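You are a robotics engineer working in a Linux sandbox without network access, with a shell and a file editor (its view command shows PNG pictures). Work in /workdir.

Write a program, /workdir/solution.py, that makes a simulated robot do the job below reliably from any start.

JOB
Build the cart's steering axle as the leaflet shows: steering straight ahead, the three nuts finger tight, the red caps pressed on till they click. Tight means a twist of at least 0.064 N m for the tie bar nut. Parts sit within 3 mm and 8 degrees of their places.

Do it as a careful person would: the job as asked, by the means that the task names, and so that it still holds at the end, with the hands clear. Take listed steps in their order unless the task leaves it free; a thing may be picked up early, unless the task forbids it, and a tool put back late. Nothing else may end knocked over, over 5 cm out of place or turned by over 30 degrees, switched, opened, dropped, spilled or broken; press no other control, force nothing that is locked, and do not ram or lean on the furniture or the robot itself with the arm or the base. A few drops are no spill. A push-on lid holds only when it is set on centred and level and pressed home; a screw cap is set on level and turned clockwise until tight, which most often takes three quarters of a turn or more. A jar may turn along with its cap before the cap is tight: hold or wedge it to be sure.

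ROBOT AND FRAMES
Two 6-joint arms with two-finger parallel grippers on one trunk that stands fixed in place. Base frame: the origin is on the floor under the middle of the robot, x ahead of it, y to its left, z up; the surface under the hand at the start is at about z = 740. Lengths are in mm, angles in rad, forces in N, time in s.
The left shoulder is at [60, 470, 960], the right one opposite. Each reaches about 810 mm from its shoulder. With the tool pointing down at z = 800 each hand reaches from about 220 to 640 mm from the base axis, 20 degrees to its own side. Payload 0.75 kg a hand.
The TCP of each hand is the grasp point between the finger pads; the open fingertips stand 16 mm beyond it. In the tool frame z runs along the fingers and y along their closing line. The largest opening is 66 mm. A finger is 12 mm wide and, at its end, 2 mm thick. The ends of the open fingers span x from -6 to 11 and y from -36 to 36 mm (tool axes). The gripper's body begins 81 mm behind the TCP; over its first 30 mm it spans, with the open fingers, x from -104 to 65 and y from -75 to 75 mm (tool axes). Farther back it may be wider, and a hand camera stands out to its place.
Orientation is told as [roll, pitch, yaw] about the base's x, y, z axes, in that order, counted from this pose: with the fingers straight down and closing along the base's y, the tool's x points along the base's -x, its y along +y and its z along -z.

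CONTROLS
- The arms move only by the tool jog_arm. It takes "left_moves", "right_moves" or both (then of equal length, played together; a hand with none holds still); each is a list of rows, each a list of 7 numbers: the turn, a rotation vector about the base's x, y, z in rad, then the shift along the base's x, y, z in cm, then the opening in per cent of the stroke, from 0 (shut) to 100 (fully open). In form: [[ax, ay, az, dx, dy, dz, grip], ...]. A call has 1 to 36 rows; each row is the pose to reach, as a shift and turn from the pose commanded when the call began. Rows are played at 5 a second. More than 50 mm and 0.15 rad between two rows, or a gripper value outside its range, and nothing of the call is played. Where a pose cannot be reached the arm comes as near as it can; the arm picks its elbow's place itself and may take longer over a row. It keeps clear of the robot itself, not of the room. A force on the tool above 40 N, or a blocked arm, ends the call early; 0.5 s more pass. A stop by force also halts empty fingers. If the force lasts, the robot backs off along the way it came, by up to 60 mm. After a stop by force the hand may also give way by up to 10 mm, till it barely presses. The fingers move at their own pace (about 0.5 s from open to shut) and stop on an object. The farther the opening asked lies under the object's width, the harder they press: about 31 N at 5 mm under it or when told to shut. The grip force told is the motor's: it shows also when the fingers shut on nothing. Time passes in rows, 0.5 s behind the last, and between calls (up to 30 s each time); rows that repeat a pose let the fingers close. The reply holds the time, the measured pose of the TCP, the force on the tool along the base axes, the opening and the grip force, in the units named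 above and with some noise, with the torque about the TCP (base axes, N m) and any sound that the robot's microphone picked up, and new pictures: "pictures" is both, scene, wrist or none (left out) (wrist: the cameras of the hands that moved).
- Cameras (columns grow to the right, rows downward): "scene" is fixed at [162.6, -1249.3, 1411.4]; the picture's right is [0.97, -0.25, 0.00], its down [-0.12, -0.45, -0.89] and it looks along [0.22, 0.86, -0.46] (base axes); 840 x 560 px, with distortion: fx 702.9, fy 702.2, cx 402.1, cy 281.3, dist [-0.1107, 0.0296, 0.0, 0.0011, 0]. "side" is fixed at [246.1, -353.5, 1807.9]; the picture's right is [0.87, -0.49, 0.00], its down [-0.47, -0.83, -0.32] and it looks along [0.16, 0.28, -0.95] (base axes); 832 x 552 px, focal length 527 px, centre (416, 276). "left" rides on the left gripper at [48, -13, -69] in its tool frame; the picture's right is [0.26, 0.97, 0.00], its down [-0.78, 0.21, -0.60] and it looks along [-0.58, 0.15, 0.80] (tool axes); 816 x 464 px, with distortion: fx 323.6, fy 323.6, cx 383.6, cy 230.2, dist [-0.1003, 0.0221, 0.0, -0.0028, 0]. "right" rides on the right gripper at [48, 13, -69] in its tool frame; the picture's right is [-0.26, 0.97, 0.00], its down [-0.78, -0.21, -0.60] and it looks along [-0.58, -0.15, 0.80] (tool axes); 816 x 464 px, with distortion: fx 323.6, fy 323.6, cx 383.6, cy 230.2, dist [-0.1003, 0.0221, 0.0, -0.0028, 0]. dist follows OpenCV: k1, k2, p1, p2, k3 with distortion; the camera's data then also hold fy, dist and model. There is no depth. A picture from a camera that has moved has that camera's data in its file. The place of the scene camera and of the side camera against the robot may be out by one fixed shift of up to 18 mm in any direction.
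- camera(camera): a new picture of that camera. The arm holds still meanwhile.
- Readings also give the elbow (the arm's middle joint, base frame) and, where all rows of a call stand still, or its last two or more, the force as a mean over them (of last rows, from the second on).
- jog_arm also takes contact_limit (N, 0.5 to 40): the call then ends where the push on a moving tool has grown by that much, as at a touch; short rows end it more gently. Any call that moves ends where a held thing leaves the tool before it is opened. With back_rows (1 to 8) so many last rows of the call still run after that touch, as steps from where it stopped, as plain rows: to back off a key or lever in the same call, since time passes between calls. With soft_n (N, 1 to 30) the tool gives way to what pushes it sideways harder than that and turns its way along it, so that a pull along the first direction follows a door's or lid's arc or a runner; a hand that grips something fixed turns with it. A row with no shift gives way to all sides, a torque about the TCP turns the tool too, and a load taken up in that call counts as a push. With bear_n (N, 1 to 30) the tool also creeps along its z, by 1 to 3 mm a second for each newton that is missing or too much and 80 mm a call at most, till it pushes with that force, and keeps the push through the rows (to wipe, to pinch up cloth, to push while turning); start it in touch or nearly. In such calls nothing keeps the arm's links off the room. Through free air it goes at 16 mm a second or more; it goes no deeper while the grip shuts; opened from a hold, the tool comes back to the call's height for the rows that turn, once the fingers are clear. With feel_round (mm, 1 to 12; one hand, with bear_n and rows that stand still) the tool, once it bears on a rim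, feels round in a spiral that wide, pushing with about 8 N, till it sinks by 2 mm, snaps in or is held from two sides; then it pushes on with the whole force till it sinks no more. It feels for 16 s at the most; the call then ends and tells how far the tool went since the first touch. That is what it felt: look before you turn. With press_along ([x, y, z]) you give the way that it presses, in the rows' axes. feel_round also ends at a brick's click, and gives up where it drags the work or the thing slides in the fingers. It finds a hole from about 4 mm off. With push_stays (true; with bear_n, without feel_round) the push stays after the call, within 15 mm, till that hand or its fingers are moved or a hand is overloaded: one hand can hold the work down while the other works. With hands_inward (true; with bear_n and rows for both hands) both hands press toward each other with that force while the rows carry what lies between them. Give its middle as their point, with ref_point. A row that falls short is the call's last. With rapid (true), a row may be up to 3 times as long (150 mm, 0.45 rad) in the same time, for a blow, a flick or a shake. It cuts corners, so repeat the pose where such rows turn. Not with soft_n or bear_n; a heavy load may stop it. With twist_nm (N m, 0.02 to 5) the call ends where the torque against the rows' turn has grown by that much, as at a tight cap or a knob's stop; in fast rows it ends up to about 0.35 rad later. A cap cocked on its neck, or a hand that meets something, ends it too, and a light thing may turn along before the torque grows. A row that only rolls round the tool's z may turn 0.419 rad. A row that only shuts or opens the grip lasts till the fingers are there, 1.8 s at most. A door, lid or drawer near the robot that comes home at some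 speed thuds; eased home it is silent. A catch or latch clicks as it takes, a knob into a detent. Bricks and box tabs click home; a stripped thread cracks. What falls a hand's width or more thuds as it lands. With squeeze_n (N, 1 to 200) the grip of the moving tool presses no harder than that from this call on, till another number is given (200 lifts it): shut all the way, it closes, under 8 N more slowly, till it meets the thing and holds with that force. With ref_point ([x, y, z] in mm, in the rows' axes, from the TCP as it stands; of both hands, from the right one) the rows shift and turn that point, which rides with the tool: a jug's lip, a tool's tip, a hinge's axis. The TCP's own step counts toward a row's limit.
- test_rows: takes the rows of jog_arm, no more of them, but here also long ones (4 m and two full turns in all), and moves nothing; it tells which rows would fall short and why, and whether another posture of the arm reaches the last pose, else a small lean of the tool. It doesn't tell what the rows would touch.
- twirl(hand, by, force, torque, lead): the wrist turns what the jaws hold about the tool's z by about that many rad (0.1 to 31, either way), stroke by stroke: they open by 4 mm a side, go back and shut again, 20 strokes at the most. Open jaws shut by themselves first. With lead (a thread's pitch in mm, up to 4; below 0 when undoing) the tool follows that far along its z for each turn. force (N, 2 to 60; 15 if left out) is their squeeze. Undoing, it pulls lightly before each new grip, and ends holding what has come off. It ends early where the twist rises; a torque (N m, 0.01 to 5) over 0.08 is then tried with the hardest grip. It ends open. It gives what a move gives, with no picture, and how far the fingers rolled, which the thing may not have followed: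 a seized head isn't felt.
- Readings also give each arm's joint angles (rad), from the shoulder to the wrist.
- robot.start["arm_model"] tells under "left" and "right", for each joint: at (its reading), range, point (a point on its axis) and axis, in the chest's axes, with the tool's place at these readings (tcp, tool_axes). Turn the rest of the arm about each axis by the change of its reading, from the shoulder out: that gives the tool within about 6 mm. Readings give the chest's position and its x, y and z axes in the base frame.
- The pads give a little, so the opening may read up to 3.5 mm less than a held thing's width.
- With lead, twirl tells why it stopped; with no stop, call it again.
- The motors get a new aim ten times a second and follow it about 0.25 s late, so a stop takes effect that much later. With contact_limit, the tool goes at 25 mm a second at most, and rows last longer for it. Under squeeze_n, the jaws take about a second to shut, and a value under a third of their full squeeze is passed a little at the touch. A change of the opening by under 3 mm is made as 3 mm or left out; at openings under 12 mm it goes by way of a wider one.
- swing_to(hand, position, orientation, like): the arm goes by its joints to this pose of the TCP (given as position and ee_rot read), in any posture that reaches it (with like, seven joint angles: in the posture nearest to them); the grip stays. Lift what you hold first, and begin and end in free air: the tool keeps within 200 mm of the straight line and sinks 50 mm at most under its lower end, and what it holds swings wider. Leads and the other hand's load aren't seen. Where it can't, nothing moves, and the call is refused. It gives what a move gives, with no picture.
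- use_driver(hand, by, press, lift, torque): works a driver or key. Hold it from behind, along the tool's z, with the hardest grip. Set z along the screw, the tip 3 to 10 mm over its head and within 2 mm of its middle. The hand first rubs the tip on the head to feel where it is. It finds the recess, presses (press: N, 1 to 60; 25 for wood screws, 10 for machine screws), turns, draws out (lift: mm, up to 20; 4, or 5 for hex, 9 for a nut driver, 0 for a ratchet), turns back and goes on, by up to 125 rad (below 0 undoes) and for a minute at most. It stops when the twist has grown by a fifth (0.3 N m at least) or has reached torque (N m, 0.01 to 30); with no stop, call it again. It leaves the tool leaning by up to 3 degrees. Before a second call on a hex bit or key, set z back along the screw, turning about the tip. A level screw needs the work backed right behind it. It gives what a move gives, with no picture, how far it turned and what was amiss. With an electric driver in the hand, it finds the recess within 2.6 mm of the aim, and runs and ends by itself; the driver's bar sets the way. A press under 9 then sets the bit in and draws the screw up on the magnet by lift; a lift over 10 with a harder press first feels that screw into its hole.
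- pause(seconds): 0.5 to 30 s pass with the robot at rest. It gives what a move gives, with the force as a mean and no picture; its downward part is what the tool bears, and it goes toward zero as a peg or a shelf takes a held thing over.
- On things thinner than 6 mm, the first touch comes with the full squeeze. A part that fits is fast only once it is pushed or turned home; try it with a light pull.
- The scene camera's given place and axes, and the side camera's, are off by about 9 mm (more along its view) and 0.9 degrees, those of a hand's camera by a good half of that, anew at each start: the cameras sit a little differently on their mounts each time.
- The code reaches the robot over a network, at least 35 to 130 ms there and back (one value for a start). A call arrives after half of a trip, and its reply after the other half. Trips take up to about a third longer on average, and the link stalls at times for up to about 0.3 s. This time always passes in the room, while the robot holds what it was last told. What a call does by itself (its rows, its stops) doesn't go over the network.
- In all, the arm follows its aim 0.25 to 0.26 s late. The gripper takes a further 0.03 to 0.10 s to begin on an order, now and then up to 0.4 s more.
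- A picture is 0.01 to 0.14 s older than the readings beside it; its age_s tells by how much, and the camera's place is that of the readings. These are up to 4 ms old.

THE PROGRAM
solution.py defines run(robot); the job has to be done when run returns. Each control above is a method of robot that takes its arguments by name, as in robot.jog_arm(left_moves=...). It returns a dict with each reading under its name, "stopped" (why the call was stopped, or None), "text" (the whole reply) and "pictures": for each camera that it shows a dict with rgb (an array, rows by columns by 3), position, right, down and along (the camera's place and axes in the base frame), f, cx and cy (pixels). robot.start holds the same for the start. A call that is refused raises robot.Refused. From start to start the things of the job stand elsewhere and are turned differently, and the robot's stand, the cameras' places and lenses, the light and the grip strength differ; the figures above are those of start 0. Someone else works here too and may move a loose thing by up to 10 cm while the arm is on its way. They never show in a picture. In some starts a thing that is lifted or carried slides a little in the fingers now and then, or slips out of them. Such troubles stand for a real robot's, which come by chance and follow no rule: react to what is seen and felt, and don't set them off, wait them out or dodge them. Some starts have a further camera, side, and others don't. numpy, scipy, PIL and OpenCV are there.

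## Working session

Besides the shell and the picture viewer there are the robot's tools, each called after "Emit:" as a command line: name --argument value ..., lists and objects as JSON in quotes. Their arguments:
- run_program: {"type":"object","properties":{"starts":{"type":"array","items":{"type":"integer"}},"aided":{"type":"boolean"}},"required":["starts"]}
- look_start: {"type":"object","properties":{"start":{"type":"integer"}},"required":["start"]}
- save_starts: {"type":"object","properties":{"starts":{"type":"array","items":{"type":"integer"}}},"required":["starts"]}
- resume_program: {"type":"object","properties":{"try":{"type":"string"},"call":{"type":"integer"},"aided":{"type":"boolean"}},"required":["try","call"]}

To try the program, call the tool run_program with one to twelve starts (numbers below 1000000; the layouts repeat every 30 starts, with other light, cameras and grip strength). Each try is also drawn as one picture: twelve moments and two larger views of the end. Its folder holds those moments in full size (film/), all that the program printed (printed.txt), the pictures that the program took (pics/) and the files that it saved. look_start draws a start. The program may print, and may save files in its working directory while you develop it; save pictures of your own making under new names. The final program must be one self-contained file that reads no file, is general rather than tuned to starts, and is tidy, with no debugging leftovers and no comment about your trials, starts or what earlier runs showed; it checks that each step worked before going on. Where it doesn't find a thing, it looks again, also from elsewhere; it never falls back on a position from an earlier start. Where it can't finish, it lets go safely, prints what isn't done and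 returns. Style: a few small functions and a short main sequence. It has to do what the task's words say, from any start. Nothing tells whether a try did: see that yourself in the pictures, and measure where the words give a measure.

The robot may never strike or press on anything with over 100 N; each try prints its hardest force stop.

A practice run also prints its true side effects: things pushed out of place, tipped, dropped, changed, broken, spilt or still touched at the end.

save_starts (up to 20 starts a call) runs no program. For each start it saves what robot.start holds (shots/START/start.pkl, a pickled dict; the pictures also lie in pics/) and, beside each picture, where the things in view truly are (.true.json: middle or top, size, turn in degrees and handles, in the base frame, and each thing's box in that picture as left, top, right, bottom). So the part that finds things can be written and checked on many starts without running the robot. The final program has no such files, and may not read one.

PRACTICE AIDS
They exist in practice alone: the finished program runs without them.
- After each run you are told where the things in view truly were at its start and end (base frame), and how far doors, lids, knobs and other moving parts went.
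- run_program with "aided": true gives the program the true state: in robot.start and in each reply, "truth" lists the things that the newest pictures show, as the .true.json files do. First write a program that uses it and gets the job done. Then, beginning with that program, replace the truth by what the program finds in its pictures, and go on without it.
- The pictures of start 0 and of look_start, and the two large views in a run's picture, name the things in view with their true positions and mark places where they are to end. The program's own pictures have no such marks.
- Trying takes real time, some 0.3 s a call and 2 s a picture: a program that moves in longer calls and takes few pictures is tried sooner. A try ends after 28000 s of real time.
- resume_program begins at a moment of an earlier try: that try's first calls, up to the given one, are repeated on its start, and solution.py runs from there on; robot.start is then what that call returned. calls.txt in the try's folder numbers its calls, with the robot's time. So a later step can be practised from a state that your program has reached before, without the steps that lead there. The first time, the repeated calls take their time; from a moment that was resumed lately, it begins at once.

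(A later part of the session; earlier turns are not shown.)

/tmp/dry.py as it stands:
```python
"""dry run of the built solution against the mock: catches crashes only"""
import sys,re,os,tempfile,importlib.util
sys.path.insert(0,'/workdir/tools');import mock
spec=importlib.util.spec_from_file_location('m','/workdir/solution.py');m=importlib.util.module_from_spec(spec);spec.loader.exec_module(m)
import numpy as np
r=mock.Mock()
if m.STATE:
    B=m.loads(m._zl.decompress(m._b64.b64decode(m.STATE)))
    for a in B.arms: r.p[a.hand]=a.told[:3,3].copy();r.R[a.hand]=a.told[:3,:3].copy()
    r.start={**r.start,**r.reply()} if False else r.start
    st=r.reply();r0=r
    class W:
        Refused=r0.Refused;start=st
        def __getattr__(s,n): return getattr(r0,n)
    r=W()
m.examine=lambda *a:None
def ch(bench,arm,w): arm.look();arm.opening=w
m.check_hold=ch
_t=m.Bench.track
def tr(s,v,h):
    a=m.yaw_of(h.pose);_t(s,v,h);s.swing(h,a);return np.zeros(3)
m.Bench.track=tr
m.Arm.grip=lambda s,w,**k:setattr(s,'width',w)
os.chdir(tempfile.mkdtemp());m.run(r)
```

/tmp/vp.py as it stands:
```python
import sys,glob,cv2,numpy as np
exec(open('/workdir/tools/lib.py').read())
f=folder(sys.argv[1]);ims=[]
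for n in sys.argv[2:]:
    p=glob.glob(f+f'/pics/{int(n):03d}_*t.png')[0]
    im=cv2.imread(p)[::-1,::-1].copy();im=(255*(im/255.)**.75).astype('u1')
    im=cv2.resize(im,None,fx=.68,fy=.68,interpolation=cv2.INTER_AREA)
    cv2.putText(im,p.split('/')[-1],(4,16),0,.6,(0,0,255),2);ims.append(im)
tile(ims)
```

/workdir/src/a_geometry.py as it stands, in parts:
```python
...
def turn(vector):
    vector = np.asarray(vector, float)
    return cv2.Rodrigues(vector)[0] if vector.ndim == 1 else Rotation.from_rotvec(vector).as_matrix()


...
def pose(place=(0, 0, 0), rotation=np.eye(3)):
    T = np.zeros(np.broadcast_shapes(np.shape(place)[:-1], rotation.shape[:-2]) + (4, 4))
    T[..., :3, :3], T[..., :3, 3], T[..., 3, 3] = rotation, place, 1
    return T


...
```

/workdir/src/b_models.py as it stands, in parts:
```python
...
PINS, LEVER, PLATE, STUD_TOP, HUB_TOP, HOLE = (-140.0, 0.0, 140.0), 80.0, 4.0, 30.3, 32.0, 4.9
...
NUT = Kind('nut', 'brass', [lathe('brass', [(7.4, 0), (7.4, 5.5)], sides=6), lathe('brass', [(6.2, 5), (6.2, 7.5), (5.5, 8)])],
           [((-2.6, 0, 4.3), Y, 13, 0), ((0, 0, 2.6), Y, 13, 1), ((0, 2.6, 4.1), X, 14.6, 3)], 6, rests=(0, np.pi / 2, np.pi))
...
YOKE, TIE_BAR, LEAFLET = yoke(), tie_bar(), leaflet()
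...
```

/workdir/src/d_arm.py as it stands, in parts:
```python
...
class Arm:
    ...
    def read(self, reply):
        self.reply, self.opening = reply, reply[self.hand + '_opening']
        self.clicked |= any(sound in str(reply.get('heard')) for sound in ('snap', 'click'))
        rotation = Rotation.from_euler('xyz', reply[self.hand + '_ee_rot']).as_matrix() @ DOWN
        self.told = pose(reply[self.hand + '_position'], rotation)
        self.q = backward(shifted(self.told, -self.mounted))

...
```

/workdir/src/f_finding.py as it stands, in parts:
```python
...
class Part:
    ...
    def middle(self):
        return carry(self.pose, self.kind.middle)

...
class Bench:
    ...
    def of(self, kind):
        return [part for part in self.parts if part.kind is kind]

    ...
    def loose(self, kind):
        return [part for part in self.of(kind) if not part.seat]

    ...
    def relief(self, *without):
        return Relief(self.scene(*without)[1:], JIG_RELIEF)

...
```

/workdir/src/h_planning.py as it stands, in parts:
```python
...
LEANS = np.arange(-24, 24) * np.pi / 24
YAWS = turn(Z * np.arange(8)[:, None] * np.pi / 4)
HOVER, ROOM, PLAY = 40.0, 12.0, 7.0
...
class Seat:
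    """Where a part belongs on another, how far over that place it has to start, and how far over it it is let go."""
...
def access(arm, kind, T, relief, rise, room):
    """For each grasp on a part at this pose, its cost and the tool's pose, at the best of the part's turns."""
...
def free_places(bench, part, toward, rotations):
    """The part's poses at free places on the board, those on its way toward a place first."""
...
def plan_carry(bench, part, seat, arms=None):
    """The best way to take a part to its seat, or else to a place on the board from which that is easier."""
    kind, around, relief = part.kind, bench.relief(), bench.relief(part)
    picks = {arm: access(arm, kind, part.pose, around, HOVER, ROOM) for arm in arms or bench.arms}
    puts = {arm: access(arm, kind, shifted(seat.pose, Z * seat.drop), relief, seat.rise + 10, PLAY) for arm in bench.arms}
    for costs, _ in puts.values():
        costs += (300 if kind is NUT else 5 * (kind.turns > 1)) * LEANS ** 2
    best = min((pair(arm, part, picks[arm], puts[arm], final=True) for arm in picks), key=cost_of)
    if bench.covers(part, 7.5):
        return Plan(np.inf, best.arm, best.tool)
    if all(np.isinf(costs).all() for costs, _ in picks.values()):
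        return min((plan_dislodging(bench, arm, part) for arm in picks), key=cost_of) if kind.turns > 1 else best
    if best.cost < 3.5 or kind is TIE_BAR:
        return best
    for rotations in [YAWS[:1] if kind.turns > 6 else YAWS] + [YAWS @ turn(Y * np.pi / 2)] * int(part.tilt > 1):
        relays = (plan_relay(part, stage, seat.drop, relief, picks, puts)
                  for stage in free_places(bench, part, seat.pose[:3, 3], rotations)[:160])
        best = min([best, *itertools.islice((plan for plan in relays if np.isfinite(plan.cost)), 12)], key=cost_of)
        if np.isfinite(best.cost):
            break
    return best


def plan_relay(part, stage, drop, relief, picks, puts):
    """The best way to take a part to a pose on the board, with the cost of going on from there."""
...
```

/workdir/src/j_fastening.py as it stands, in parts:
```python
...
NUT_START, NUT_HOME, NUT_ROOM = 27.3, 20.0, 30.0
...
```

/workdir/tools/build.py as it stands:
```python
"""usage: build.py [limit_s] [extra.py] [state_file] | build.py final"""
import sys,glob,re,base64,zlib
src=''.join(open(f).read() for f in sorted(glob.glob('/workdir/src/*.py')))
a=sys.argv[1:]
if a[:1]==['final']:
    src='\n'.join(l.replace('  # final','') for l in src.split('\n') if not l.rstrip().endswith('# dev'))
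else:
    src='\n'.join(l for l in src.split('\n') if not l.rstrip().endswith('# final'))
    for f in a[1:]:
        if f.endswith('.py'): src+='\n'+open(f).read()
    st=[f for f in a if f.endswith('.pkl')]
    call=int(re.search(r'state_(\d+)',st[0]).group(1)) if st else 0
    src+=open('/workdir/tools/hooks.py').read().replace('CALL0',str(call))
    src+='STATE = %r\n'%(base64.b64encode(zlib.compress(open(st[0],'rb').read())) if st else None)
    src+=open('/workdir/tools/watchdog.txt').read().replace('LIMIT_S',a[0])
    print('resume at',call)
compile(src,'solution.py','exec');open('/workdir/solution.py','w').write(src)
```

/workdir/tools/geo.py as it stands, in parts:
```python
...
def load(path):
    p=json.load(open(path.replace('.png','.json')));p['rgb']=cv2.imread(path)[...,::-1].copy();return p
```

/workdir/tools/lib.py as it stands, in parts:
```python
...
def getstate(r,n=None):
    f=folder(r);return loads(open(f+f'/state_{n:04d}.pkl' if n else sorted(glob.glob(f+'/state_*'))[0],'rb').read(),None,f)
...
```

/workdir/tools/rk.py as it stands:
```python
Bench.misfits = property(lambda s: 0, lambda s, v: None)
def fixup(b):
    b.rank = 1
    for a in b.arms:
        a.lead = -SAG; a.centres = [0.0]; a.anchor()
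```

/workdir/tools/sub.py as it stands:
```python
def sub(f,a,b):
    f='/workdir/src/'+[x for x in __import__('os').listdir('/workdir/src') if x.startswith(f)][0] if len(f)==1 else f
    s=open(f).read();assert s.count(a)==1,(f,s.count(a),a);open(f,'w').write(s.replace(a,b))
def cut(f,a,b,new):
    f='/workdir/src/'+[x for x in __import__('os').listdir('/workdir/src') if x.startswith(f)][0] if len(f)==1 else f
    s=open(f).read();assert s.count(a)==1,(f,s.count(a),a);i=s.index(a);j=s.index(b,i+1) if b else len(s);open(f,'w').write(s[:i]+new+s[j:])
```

```bash
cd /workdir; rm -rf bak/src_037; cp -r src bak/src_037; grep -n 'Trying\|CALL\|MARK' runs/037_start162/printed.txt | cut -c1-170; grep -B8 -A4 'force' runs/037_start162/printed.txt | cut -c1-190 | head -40
```

```text
13:[60 1059s] MARK set_steering
44:[103 1138s] MARK tie bar
94:[166 1240s] MARK washer
122:[200 1292s] MARK washer
130:[213 1322s] MARK washer
150:[238 1364s] MARK washer
158:[252 1393s] MARK washer
172:[270 1426s] MARK nut
180:[284 1459s] MARK nut
194:[303 1498s] MARK tighten
216:[350 1598s] CALL jog_arm stopped in row 27 (left hand): the torque grew by the amount asked; the commanded pose is now the measured one []
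220:[357 1608s] CALL jog_arm stopped in row 3 (left hand): the torque grew by the amount asked; the commanded pose is now the measured one []
223:[360 1612s] MARK nut
247:[397 1687s] CALL jog_arm stopped in row 5 (right hand): the force on the tool passed its limit at 40 N (the readings are from after the stop); the commanded pose is n
250:Trying again, as the nut is not between the fingers.
253:[404 1698s] MARK tighten
278:[464 1818s] CALL jog_arm stopped in row 8 (left hand): the torque grew by the amount asked; the commanded pose is now the measured one []
282:[472 1828s] CALL jog_arm stopped in row 3 (left hand): the torque grew by the amount asked; the commanded pose is now the measured one []
300:[491 1862s] MARK nut
314:[509 1893s] MARK tighten
336:[561 1998s] CALL jog_arm stopped in row 24 (right hand): the torque grew by the amount asked; the commanded pose is now the measured one []
340:[569 2010s] CALL jog_arm stopped in row 3 (right hand): the torque grew by the amount asked; the commanded pose is now the measured one []
343:[572 2014s] MARK set_steering
358:[594 2068s] MARK drawbar pin
388:[638 2129s] MARK set_steering
404:[660 2178s] MARK end
[387 1668s] threading [-1.39  2.03  2.42  0.49 -0.24  0.2 ] rise 3.0 [0.6, 0.8, 5.4]
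[389 1672s] pull 10 [-0.99 -1.24  5.38] [3.5, 3.3, -1.1] 12.0
[390 1673s] pull 15 [-1.79 -1.95  9.59] [-0.1, -0.2, -0.7] 12.0
[393 1681s] in hand 0.56 12.0 [-0.04 -0.11  0.43] [0.02 0.68 0.01]
[393 1681s] track yoke 0.39 [0.15 0.43 0.16] 67.0
[393 1681s] stud [0.4  0.37 0.06] 0.71
[395 1684s] lined up [-0.5 -1.5] [ 0.2  -1.35  7.15  0.15 -0.28  0.07]
[396 1685s] threading [ 1.31 -1.25  1.64  0.2  -0.09 -0.37] rise 3.0 [-3.9, -5.8, 6.5]
[397 1687s] CALL jog_arm stopped in row 5 (right hand): the force on the tool passed its limit at 40 N (the readings are from after the stop); the commanded pose is now the measured one []
[399 1689s] pull 10 [-1.47 -1.83  1.95] [-0.1, 0.7, -1.7] 0.0
[400 1690s] pull 15 [-1.37 -1.95  6.15] [3.9, 3.6, -1.7] 0.0
Trying again, as the nut is not between the fingers.
[404 1698s] track yoke 0.48 [ 0.15  0.95 -0.18] 64.8
```

```bash
cd /workdir && sed -n 44,94p runs/037_start162/printed.txt | cut -c1-170 | grep -v 'in hand'; sed -n 223,284p runs/037_start162/printed.txt | cut -c1-190; cat /tmp/ends.py
```

```text
[103 1138s] MARK tie bar
[105 1146s] examine tie bar 0.69 [139.74  38.97  16.38] moved [-0.51 -0.55  0.16] tilt 0
[105 1146s] plan left 5.4 True [36.56 71.16 46.7 ] tilt 38
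[109 1153s] at grasp [ 0.16  0.66  0.17 -0.17  0.3   0.08]
[110 1154s] gripped [ 0.36  0.76  0.07 -0.17  0.3   0.08] 33.4 of 34.5
[113 1159s] track beam 0.44 [-0.49 -0.16  0.16] 0.0
[117 1164s] lined up [0. 0.] [ 0.72  0.28 19.17 -0.08 -0.16  0.16]
[118 1165s] threading [ 1.14  0.39  9.53  0.03 -0.26  0.02] rise 16.3 [-0.3, 0.5, -0.4]
[119 1166s] bar 0 0 [ 1.6  -0.06  7.73 -0.37  0.22  0.47] [-3.3, 4.5, 9.5]
[121 1168s] bar 0.045 0.0 [ 2.19 -0.83  8.2  -0.26 -0.09  0.39] [0.2, 3.4, 4.8]
[123 1170s] bar -0.045 0.0 [ 2.7  -1.26  6.22 -0.08 -0.08  0.38] [-2.4, 3.9, 3.3]
[124 1171s] bar 0.0 0.0 [ 4.7  -1.82  6.9  -0.37 -0.03  0.86] [6.6, -4.8, 0.1]
[126 1172s] bar 0.045 0.017 [ 2.3  -0.93  7.82 -0.42  0.05  0.4 ] [-1.5, 3.4, 6.5]
[128 1174s] bar -0.045 0.017 [ 0.57 -0.68  6.03 -0.19  0.24  0.3 ] [-4.4, 3.4, 6.0]
[130 1176s] bar 0.0 0.017 [ 1.38 -1.32  6.56 -0.25  0.23  0.36] [-1.5, 3.3, 5.6]
[132 1178s] bar 0.045 -0.017 [ 2.5  -1.27  7.69 -0.54  0.75  1.46] [-2.3, 1.4, 5.9]
[134 1180s] bar -0.045 -0.017 [ 1.84 -0.78  6.06 -0.13  0.76  1.16] [-1.2, 2.0, 3.5]
[136 1182s] bar 0.0 -0.017 [ 1.84 -1.25  6.72 -0.37  0.58  1.43] [-3.0, 2.6, 6.0]
[138 1184s] bar 0.09 0 [ 2.29 -1.25  7.97 -0.14 -0.04  0.76] [-2.5, 3.5, 7.4]
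[140 1187s] bar -0.09 0 [ 0.98 -0.92  4.95 -0.25  0.67  0.78] [-3.9, 3.2, 5.1]
[141 1188s] down 0 [ 1.86 -1.69  4.69 -0.77  0.84  1.09] [-1.9, 2.7, 9.4]
[142 1189s] down 1 [ 2.47 -2.21  4.24 -1.    0.83  1.55] [-1.8, 1.9, 9.1]
[145 1193s] track yoke 0.38 [ 0.24 -0.22  0.36] 56.4
[145 1193s] seat tie bar 0.43 0.32 [-0.03 -0.03  7.03]
[146 1197s] track yoke 0.48 [ 0.39  0.6  -0.13] 56.2
[146 1197s] seat tie bar 0.59 0.86 [-0.32 -0.25  0.23]
[148 1204s] track right knuckle 0.55 [0.67 0.54 0.5 ] 60.0
[148 1204s] track right knuckle 0.58 [0.66 0.55 0.47] 56.9
[148 1204s] passes right knuckle 0.625 0.0
[150 1210s] track yoke 0.5 [-0.13  0.62  0.06] 55.8
[150 1210s] track yoke 0.5 [-0.14  0.62  0.05] 55.8
[150 1210s] passes yoke 1.0 0.0
[151 1213s] track left knuckle 0.49 [-0.25  0.57 -0.33] 55.2
[151 1213s] track left knuckle 0.41 [-0.14 -0.07 -0.24] 51.6
[151 1213s] passes left knuckle 1.0 0.0
[152 1215s] track yoke 0.43 [ 0.74  0.24 -0.03] 56.6
[157 1226s] at grasp [-0.46 -0.79 -0.96 -0.11  0.13 -0.15]
[158 1227s] gripped [-0.56 -0.5  -1.16 -0.    0.39 -0.14] 31.8 of 32.0
[159 1229s] track yoke 0.68 [0.49 0.94 0.54] 39.0
[159 1229s] steer 39.4 [-2.2, -3.3, 2.3] 31.8
[160 1230s] track yoke 0.58 [0.76 0.66 0.25] 22.0
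[160 1230s] steer 22.2 [-1.8, -4.1, 0.7] 31.8
[161 1232s] track yoke 0.62 [0.18 0.48 0.53] 5.2
[161 1232s] steer 5.0 [-0.9, -3.7, 2.0] 31.8
[162 1234s] track yoke 0.6 [0.34 0.57 0.37] -11.3
[162 1234s] steer -12.2 [-1.4, -5.4, 1.9] 31.8
[163 1235s] track yoke 0.58 [0.69 0.45 0.25] -23.4
[163 1235s] steer -24.4 [-3.5, -6.6, 1.3] 31.8
[166 1240s] MARK washer
[360 1612s] MARK nut
[363 1629s] examine nut 0.85 [ 166.11 -287.52    4.1 ] moved [0.85 0.36 0.08] tilt 0
[363 1629s] plan right 88.1 True [36.39 71.25 60.  ] tilt 30
[367 1637s] at grasp [0.12 0.95 0.85 0.14 0.14 0.51]
[369 1639s] gripped [ 1.71  1.47  1.26 -0.11 -0.31  0.54] 12.0 of 13.0
[370 1641s] in hand 0.62 12.0 [-1.71  0.48  0.35] [-0.07  0.29 -0.06]
[372 1646s] in hand 0.52 12.0 [-0.58 -0.22  0.16] [-0.04  0.54  0.02]
[372 1646s] track yoke 0.47 [0.06 0.23 0.2 ] 63.4
[372 1646s] stud [0.58 0.96 0.09] 0.67
[377 1651s] lined up [0. 0.] [ 1.3  -0.5   6.28  0.34 -0.06 -0.  ]
[378 1652s] threading [ 0.16  1.87  3.54  0.51 -0.32  0.03] rise 3.0 [-3.3, -2.8, 1.2]
[380 1656s] pull 10 [-0.6   0.26  9.61] [-0.1, -0.8, -2.2] 12.0
[383 1664s] in hand 0.48 12.0 [-0.64 -0.03  0.26] [ 0.03  0.46 -0.01]
[383 1664s] track yoke 0.44 [0.26 0.74 0.2 ] 65.7
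[383 1664s] stud [0.19 0.89 0.06] 0.61
[386 1668s] lined up [-1.  -0.5] [-1.    0.2   5.7  -0.1   0.1  -0.32]
[387 1668s] threading [-1.39  2.03  2.42  0.49 -0.24  0.2 ] rise 3.0 [0.6, 0.8, 5.4]
[389 1672s] pull 10 [-0.99 -1.24  5.38] [3.5, 3.3, -1.1] 12.0
[390 1673s] pull 15 [-1.79 -1.95  9.59] [-0.1, -0.2, -0.7] 12.0
[393 1681s] in hand 0.56 12.0 [-0.04 -0.11  0.43] [0.02 0.68 0.01]
[393 1681s] track yoke 0.39 [0.15 0.43 0.16] 67.0
[393 1681s] stud [0.4  0.37 0.06] 0.71
[395 1684s] lined up [-0.5 -1.5] [ 0.2  -1.35  7.15  0.15 -0.28  0.07]
[396 1685s] threading [ 1.31 -1.25  1.64  0.2  -0.09 -0.37] rise 3.0 [-3.9, -5.8, 6.5]
[397 1687s] CALL jog_arm stopped in row 5 (right hand): the force on the tool passed its limit at 40 N (the readings are from after the stop); the commanded pose is now the measured one []
[399 1689s] pull 10 [-1.47 -1.83  1.95] [-0.1, 0.7, -1.7] 0.0
[400 1690s] pull 15 [-1.37 -1.95  6.15] [3.9, 3.6, -1.7] 0.0
Trying again, as the nut is not between the fingers.
[404 1698s] track yoke 0.48 [ 0.15  0.95 -0.18] 64.8
[404 1698s] seat nut 0.75
[404 1698s] MARK tighten
[404 1698s] tighten left lean 1 bend 0.72
[407 1707s] track yoke 0.44 [ 0.45  0.57 -0.02] 64.4
[410 1711s] nut taken [ 0.25 -0.72  0.3  -0.01 -0.07 -0.2 ] opening 13.8 height 7.3
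[411 1714s] stroke False 4.74 True 13.8 [3.1, -3.2, -0.6] [0.09, 0.09, 0.0] []
[414 1720s] track yoke 0.55 [0.36 0.17 0.25] 64.3
[418 1726s] nut taken [-0.11  1.04 -1.31 -0.07 -0.25  0.25] opening 13.8 height 6.4
[419 1729s] stroke False 5.24 True 13.6 [-2.0, 1.5, 1.4] [-0.14, -0.02, 0.03] []
[422 1735s] track yoke 0.52 [0.47 0.39 0.47] 64.9
[425 1739s] nut taken [ 0.29  0.27 -1.15 -0.37 -0.04  0.02] opening 13.8 height 5.3
[426 1742s] stroke False 5.22 True 13.6 [-0.7, 1.7, 1.3] [-0.02, 0.08, 0.03] []
[429 1749s] track yoke 0.55 [ 0.54 -0.01  0.3 ] 65.7
[432 1753s] nut taken [-0.72  1.87 -1.18  0.17 -0.01  0.18] opening 13.6 height 4.3
[433 1756s] stroke False 5.24 True 12.0 [-0.7, 1.8, 2.4] [-0.02, 0.15, 0.05] []
[436 1762s] track yoke 0.54 [0.43 0.23 0.36] 65.8
[439 1766s] nut taken [ 0.16  0.66  0.93 -0.22 -0.12  0.12] opening 12.2 height 3.2
[440 1770s] stroke False 5.23 True 12.0 [-0.5, 0.5, 2.7] [-0.04, 0.11, 0.0] []
[443 1776s] track yoke 0.54 [0.59 0.3  0.57] 65.3
[446 1780s] nut taken [-0.7  -0.15 -0.26  0.02  0.07  0.  ] opening 12.0 height 2.2
[447 1784s] stroke False 5.24 True 12.0 [-0.1, -0.4, 2.7] [-0.06, 0.14, 0.02] []
[450 1790s] track yoke 0.55 [0.27 0.34 0.41] 66.3
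[453 1794s] nut taken [-0.17  1.44  0.3   0.08  0.27  0.41] opening 12.0 height 1.2
[454 1801s] stroke False 5.23 True 12.0 [1.7, -0.9, 4.2] [-0.06, 0.14, 0.04] []
[457 1808s] track yoke 0.57 [0.69 0.17 0.75] 65.9
[463 1815s] nut taken [ 1.06  0.02  0.57 -0.33 -0.38 -0.04] opening 12.2 height 0.1
[464 1818s] CALL jog_arm stopped in row 8 (left hand): the torque grew by the amount asked; the commanded pose is now the measured one []
[465 1818s] stroke False 1.12 False 12.2 [-0.2, 0.0, -0.4] [0.1, -0.08, 0.06] []
[468 1822s] track yoke 0.47 [ 0.28 -0.05  0.09] 66.7
[471 1826s] nut taken [-0.72  0.54 -0.88  0.09  0.27  0.57] opening 12.2 height 0.0
[472 1828s] CALL jog_arm stopped in row 3 (left hand): the torque grew by the amount asked; the commanded pose is now the measured one []
[473 1828s] stroke True 0.02 False 12.2 [-2.6, 3.0, 0.2] [-0.08, 0.01, 0.07] []
[475 1832s] track yoke 0.57 [0.28 0.57 0.02] 66.5
import cv2,glob,os,json,sys,numpy as np
run=sys.argv[1];rows=[]
for a in sys.argv[2:]:
    s,x,y=map(int,a.split(','))
    fs=sorted(glob.glob(f'/workdir/runs/{run}_start{s}/pics/*.png'),key=lambda p:int(os.path.basename(p).split('_')[0]))[-26:]
    row=[]
    for dy in (140,0,-140):
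        best=(-1,np.zeros((130,130,3),'uint8'))
        for f in fs:
            c=json.load(open(f[:-4]+'.json'));im=cv2.imread(f)
            p=np.array([x,y+dy,809.])-c['position'];v=np.array([c['right'],c['down'],c['along']])@p
            if v[2]<40: continue
            u=cv2.projectPoints(v[None],np.zeros(3),np.zeros(3),np.array([[c['f'],0,c['cx']],[0,c['f'],c['cy']],[0,0,1.]]),np.array(c.get('dist',[0]*5),float))[0].ravel()
            r=int(34*c['f']/v[2])
            if not(r<u[0]<816-r and r<u[1]<464-r): continue
            k=im[int(u[1])-r:int(u[1])+r,int(u[0])-r:int(u[0])+r].astype(float);b,g,rr=k[...,0],k[...,1],k[...,2]
            sc=((b<.45*g)&(g>.68*rr)&(g>70)).sum()
            if sc>best[0]: best=sc,cv2.resize(k[::-1,::-1].astype('uint8'),(130,130),interpolation=cv2.INTER_CUBIC)
        row.append((255*(best[1]/255.)**.75).astype('uint8'))
    r=np.pad(np.hstack(row),((2,2),(4,4),(0,0)));cv2.putText(r,str(s),(5,16),0,.5,(0,255,0),2);rows.append(r)
while len(rows)%3: rows.append(rows[0]*0)
cv2.imwrite('/workdir/v/a.png',np.vstack([np.hstack(rows[i:i+3]) for i in range(0,len(rows),3)]))
```

```bash
cd /workdir && cat > /tmp/t1.py <<'E'
exec(open('/workdir/tools/lib.py').read())
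b=getstate('037_start162',360)
seat=Seat(b.of(YOKE)[0], (LEVER, 0, NUT_START), STUD_TOP - NUT_START)
for part in b.loose(NUT):
    if part.middle[1]>-300: part.pose=pose((166.1,-287.5,0),turn(Z*0.3))
    t=time.time();p=plan_carry(b,part,seat);print(part.middle,np.degrees(part.tilt),p.cost,p.final,p.arm.hand,None if p.goal is None else p.goal[:3,3],time.time()-t)
part=[p for p in b.loose(NUT) if p.middle[1]>-300][0]
kind=NUT;around,relief=b.relief(),b.relief(part)
picks={a:access(a,kind,part.pose,around,HOVER,ROOM) for a in b.arms}
puts={a:access(a,kind,seat.pose,relief,seat.rise+10,PLAY) for a in b.arms}
for c,_ in puts.values(): c+=300*LEANS**2
print({a.hand:puts[a][0].min() for a in puts})
S=free_places(b,part,seat.pose[:3,3],YAWS)[:160]
for i in range(0,160,8):
    t=time.time();print(S[i][:3,3].round(),np.array([plan_relay(part,s,0,relief,picks,puts).cost for s in S[i:i+8]]).round(),round(time.time()-t,2))
E
python3 /tmp/t1.py; grep -h -A1 'examine nut' runs/02[89]_*/printed.txt runs/03[01]_*/printed.txt | grep plan | awk '$6=="True"{print int($5/5)*5}' | sort -n | uniq -c | tr '\n' ';'
```

```text
[ 166.1 -287.5    4. ] 0.0 88.08119396114743 True right [36.39 71.25 60.  ] 0.6904706954956055
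[ 167.87 -444.66   -7.96] 1.7075472925031877e-06 88.10531008771741 True right [36.39 71.25 60.  ] 0.6870424747467041
{'right': np.float64(84.69948762877829), 'left': np.float64(0.7095970142974801)}
[75. -0. -0.] [inf inf inf inf inf inf inf inf] 0.09
[75. 40. -0.] [inf inf inf inf inf inf inf inf] 0.09
[ 75. -40.  -0.] [ inf  inf  inf  inf  inf  inf 157. 104.] 0.09
[105.  -0.  -0.] [150.  inf 157. 104. 150.  inf  inf  inf] 0.09
[105.  40.  -0.] [inf inf inf inf inf inf 99. inf] 0.09
[105. -40.  -0.] [96. inf 99. inf 96. inf 93. 93.] 0.09
[ 75. -80.  -0.] [94. 98. 93. 93. 94. 98. 94. 94.] 0.09
[105. -80.  -0.] [93. 94. 94. 94. 93. 94. inf inf] 0.09
[105.  80.  -0.] [ inf  inf  inf  inf  inf  inf 137.  inf] 0.09
[  75. -120.   -0.] [ inf  inf 137.  inf  inf  inf  94.  91.] 0.1
[ 105. -120.   -0.] [92. 92. 94. 91. 92. 92. 91. 91.] 0.1
[ 105. -160.   -0.] [91. 92. 91. 91. 91. 92. inf inf] 0.1
[ 75. 120.  -0.] [inf inf inf inf inf inf 91. 91.] 0.11
[ 105. -200.   -0.] [91. 91. 91. 91. 91. 91. inf inf] 0.11
[105. 120.  -0.] [inf inf inf inf inf inf 91. 91.] 0.09
[  75. -200.   -0.] [91. 91. 91. 91. 91. 91.  4.  4.] 0.12
[-72.  -0.  -0.] [4. 4. 4. 4. 4. 4. 4. 4.] 0.14
[-72.  40.  -0.] [ 4.  4.  4.  4.  4.  4. 91. 91.] 0.13
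[ 105. -240.   -0.] [91. 91. 91. 91. 91. 91.  5.  5.] 0.12
[-72. -40.  -0.] [ 6.  6.  5.  5.  6.  6. 91. 91.] 0.12
    124 0;      2 5;      4 85;
```

```bash
cd /workdir && python3 - <<'E'
exec(open('tools/sub.py').read())
cut('h',"        relays = (plan_relay(","        if np.isfinite(best.cost):","""        fair = 0
        for stage in free_places(bench, part, seat.pose[:3, 3], rotations)[:320]:
            relay = plan_relay(part, stage, seat.drop, relief, picks, puts)
            best, fair = min(best, relay, key=cost_of), fair + (relay.cost < 30)
            if fair == 12:
                break
""")
E
python3 /tmp/t1.py | head -2; cat runs/032_start81010/printed.txt; grep swing_to runs/032_start81010/calls.txt | tr '\n' ';'; python3 - <<'E'
import glob,json,os,numpy as np
fs=sorted(glob.glob('/workdir/runs/032_start81010/pics/*t.json'),key=lambda p:int(os.path.basename(p).split('_')[0]))
out=[]
for f in fs:
    n=int(os.path.basename(f).split('_')[0]);c=json.load(open(f))
    if n<520: continue
    R=np.array([c['right'],c['down'],c['along']]).T
    z=R@np.array([0,-.6,.8]);p=np.array(c['position'])+z*69
    out.append(f"{n}{os.path.basename(f).split('_')[1][0]}:{np.degrees(np.arccos(-z[2])):.0f}")
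print(' '.join(out))
E
grep -B1 -A25 'plan .* 8[5-9]\.[0-9] True' runs/02[89]_*/printed.txt runs/03[01]_*/printed.txt | grep 'plan .* 8[5-9]\.\|force on' | cut -c1-170
```

```text
[ 166.1 -287.5    4. ] 0.0 3.6333583847708617 False right [-72.   0.  -0.] 1.8529014587402344
[ 167.87 -444.66   -7.96] 1.7075472925031877e-06 3.462013130596727 False right [-72.  -0.  -0.] 1.9187133312225342
Trying again, as the left camera's pictures do not fit the jig.
Trying again, as no hand can take the nut.
Trying again, as the fingers have missed the nut.
Trying again, as the fingers have missed the nut.
Trying again, as no hand can take the nut.
Trying again, as the fingers have missed the nut.
The steering axle is built.
1 0.8 s swing_to;2 1.6 s swing_to;198 449.6 s swing_to;225 511.8 s swing_to;259 572.6 s swing_to;634 1285.0 s swing_to;642 1294.4 s swing_to;734 1476.6 s swing_to;742 1487.5 s swing_to;757 1539.9 s swing_to;771 1570.5 s swing_to;919 1895.1 s swing_to;927 1906.8 s swing_to;524r:3 527r:3 528r:16 529r:3 535r:3 537r:4 543r:3 546r:3 547r:3 548r:4 556r:6 557r:5 558r:5 559r:5 560r:5 561r:6 562r:7 565r:7 566r:16 568r:2 574r:3 580r:3 582l:2 583l:2 589l:2 591l:2 594l:2 597l:2 600r:16 601r:9 606r:10 612r:10 614l:11 615l:1 621l:1 623l:1 632l:2 634l:1 642l:0 649l:1 656l:nan 663l:1 670l:1 677l:2 684l:1 693l:2 700l:1 702r:10 708r:13 709r:12 710r:12 711r:12 712r:12 713r:13 714r:13 717r:13 718r:10 719r:42 729r:3 731r:4 740r:5 742r:4 750r:4 758r:4 765r:4 773r:3 780r:3 787r:3 795r:3 802r:4 803r:2 804r:3 806r:8 807r:11 808r:16 809r:1 819r:3 820r:17 821r:16 822r:3 823r:10 824r:10 825r:3 833r:4 834r:11 835r:17 837r:10 839r:2 840r:16 841r:16 842r:16 844r:3 851r:9 852r:10 853r:19 854r:17 855r:8 860r:3 866r:2 867r:10 869r:43 874r:44 880r:27 881r:8 882r:26 887r:27 894r:42 896r:7 897r:32 903r:31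 910r:35 911r:15 912r:3 917r:3 919r:4 931r:4 933r:4 941r:4 948r:4 954r:3 961r:4 968r:3 975r:4 985r:3 992r:4 993r:4 1000r:13 1001r:13 1002r:12 1003r:12 1004r:12 1007r:12 1008r:8 1010l:2 1013r:9 1014r:4 1016l:3 1018r:17 1019r:3 1024r:3 1026r:3 1033r:4 1034r:11 1040r:5 1043r:6 1044r:8 1046l:2 1048r:10 1049r:3 1051l:2
runs/028_start42/printed.txt:[688 1466s] plan right 87.9 True [42.54 67.75 60.  ] tilt 30
runs/028_start57/printed.txt:[590 1234s] plan right 88.5 True [ 64.38 187.48  60.  ] tilt 30
runs/029_start76/printed.txt:[836 1745s] plan right 86.4 True [41.74 68.25 60.  ] tilt 30
runs/030_start106/printed.txt:[710 1469s] plan right 87.9 True [36.92 70.97 60.  ] tilt 30<stdin>:9: RuntimeWarning: invalid value encountered in arccos
```

```bash
cd /workdir && sed -n 743,775p runs/032_start81010/calls.txt | tr '\n' ';'; python3 /tmp/vp.py 032_start81010 806 807 808 809 819 820 822 824 825 833 842 844 851 855 860
```

```text
743 1489.1 s jog_arm;744 1490.9 s jog_arm;745 1497.1 s jog_arm;746 1502.2 s jog_arm;747 1514.3 s jog_arm;748 1518.7 s jog_arm;749 1524.1 s jog_arm;750 1528.1 s jog_arm;751 1533.8 s jog_arm;752 1535.0 s jog_arm;753 1536.4 s jog_arm;754 1537.3 s jog_arm;755 1538.3 s jog_arm;756 1539.1 s jog_arm;757 1539.9 s swing_to;758 1540.8 s jog_arm;759 1542.4 s jog_arm;760 1544.2 s jog_arm;761 1548.1 s jog_arm;762 1551.8 s jog_arm;763 1554.2 s jog_arm;764 1558.7 s jog_arm;765 1560.7 s jog_arm;766 1564.5 s jog_arm;767 1566.6 s jog_arm;768 1567.8 s jog_arm;769 1568.8 s jog_arm;770 1569.7 s jog_arm;771 1570.5 s swing_to;772 1571.4 s jog_arm;773 1573.0 s jog_arm;774 1574.8 s jog_arm;775 1577.5 s jog_arm;
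```

View /workdir/v/a.png

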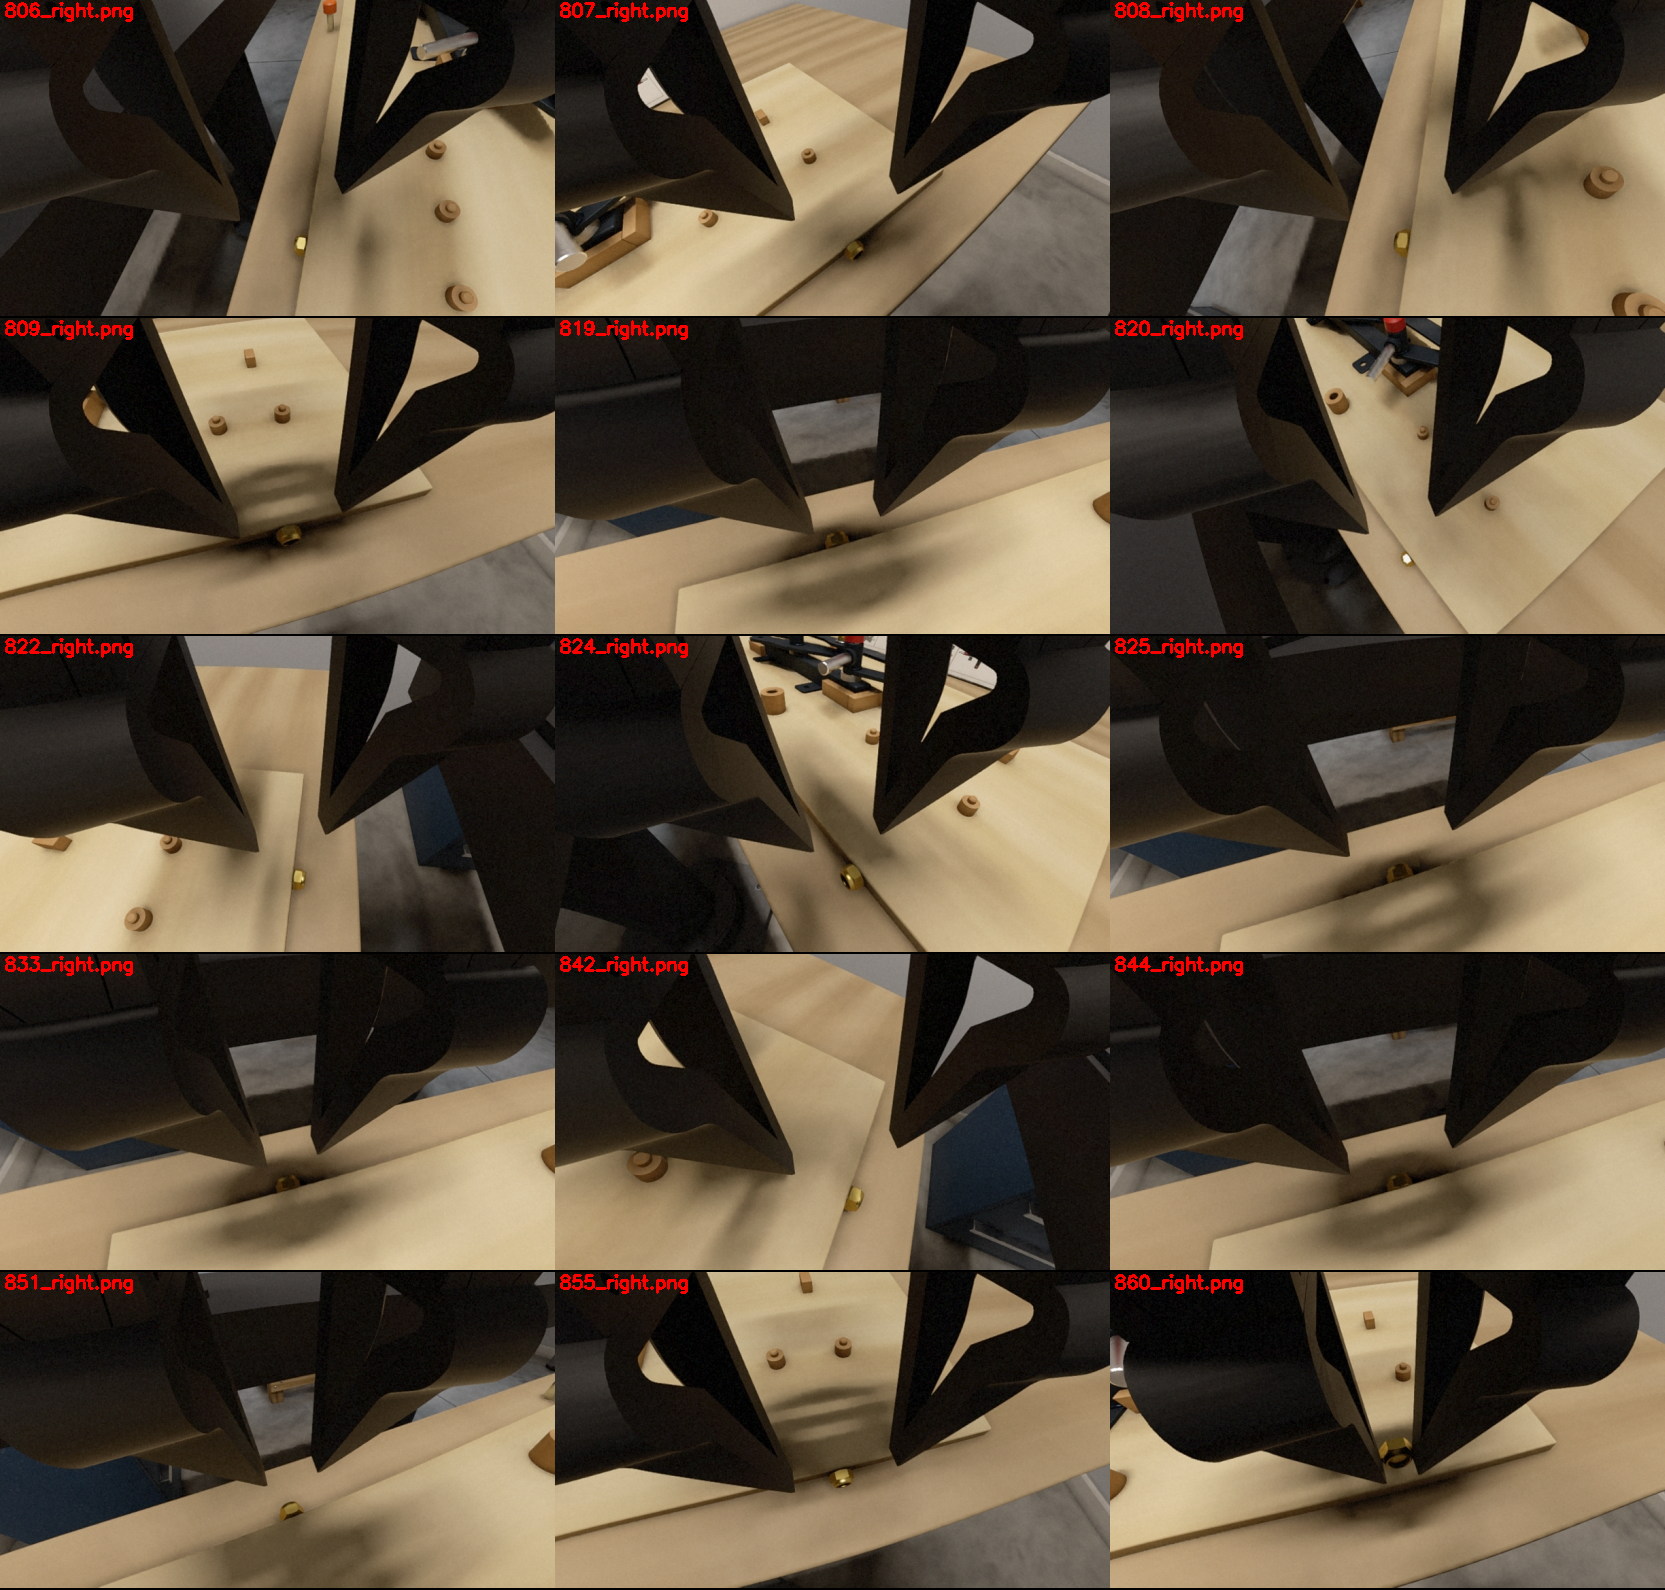

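```bash
cd /workdir && python3 tools/build.py 2400 tools/rk.py v/s0/state_0034.pkl; timeout 560 python3 tools/dry.py 2>&1 | tail -8 | cut -c1-200; python3 tools/build.py final; grep -n 'say(\|mark(\|event(\|STATE\|_tb\|# dev\|# final\|open(' solution.py; python3 -m pyflakes solution.py 2>/dev/null; wc solution.py; awk 'length>140' solution.py | wc -l
```

```text
resume at 34
  File "/workdir/solution.py", line 2167, in insist
    return step(bench, *arguments)
  File "/workdir/solution.py", line 2156, in set_steering
    raise Stuck('the steering does not stay where it is set')
m.Stuck: the steering does not stay where it is set
Stopped, as the steering does not stay where it is set. Not done: steering straight ahead.
[896 0s] MARK end
real s 106 cpu s 149
269:        self.marks = marks or [self.mark(colour) for colour in TESTS if any(solid.colour == colour for solid in solids)]
278:    def mark(self, colour):
  2258  14697 112498 solution.py
0
```

```bash
cd /workdir && cp solution.py bak/final_038.py && rm -rf bak/src_038 && cp -r src bak/src_038; df -h /workdir | tail -1
```

```text
/dev/vda        252G   17G   65G  21% /
```

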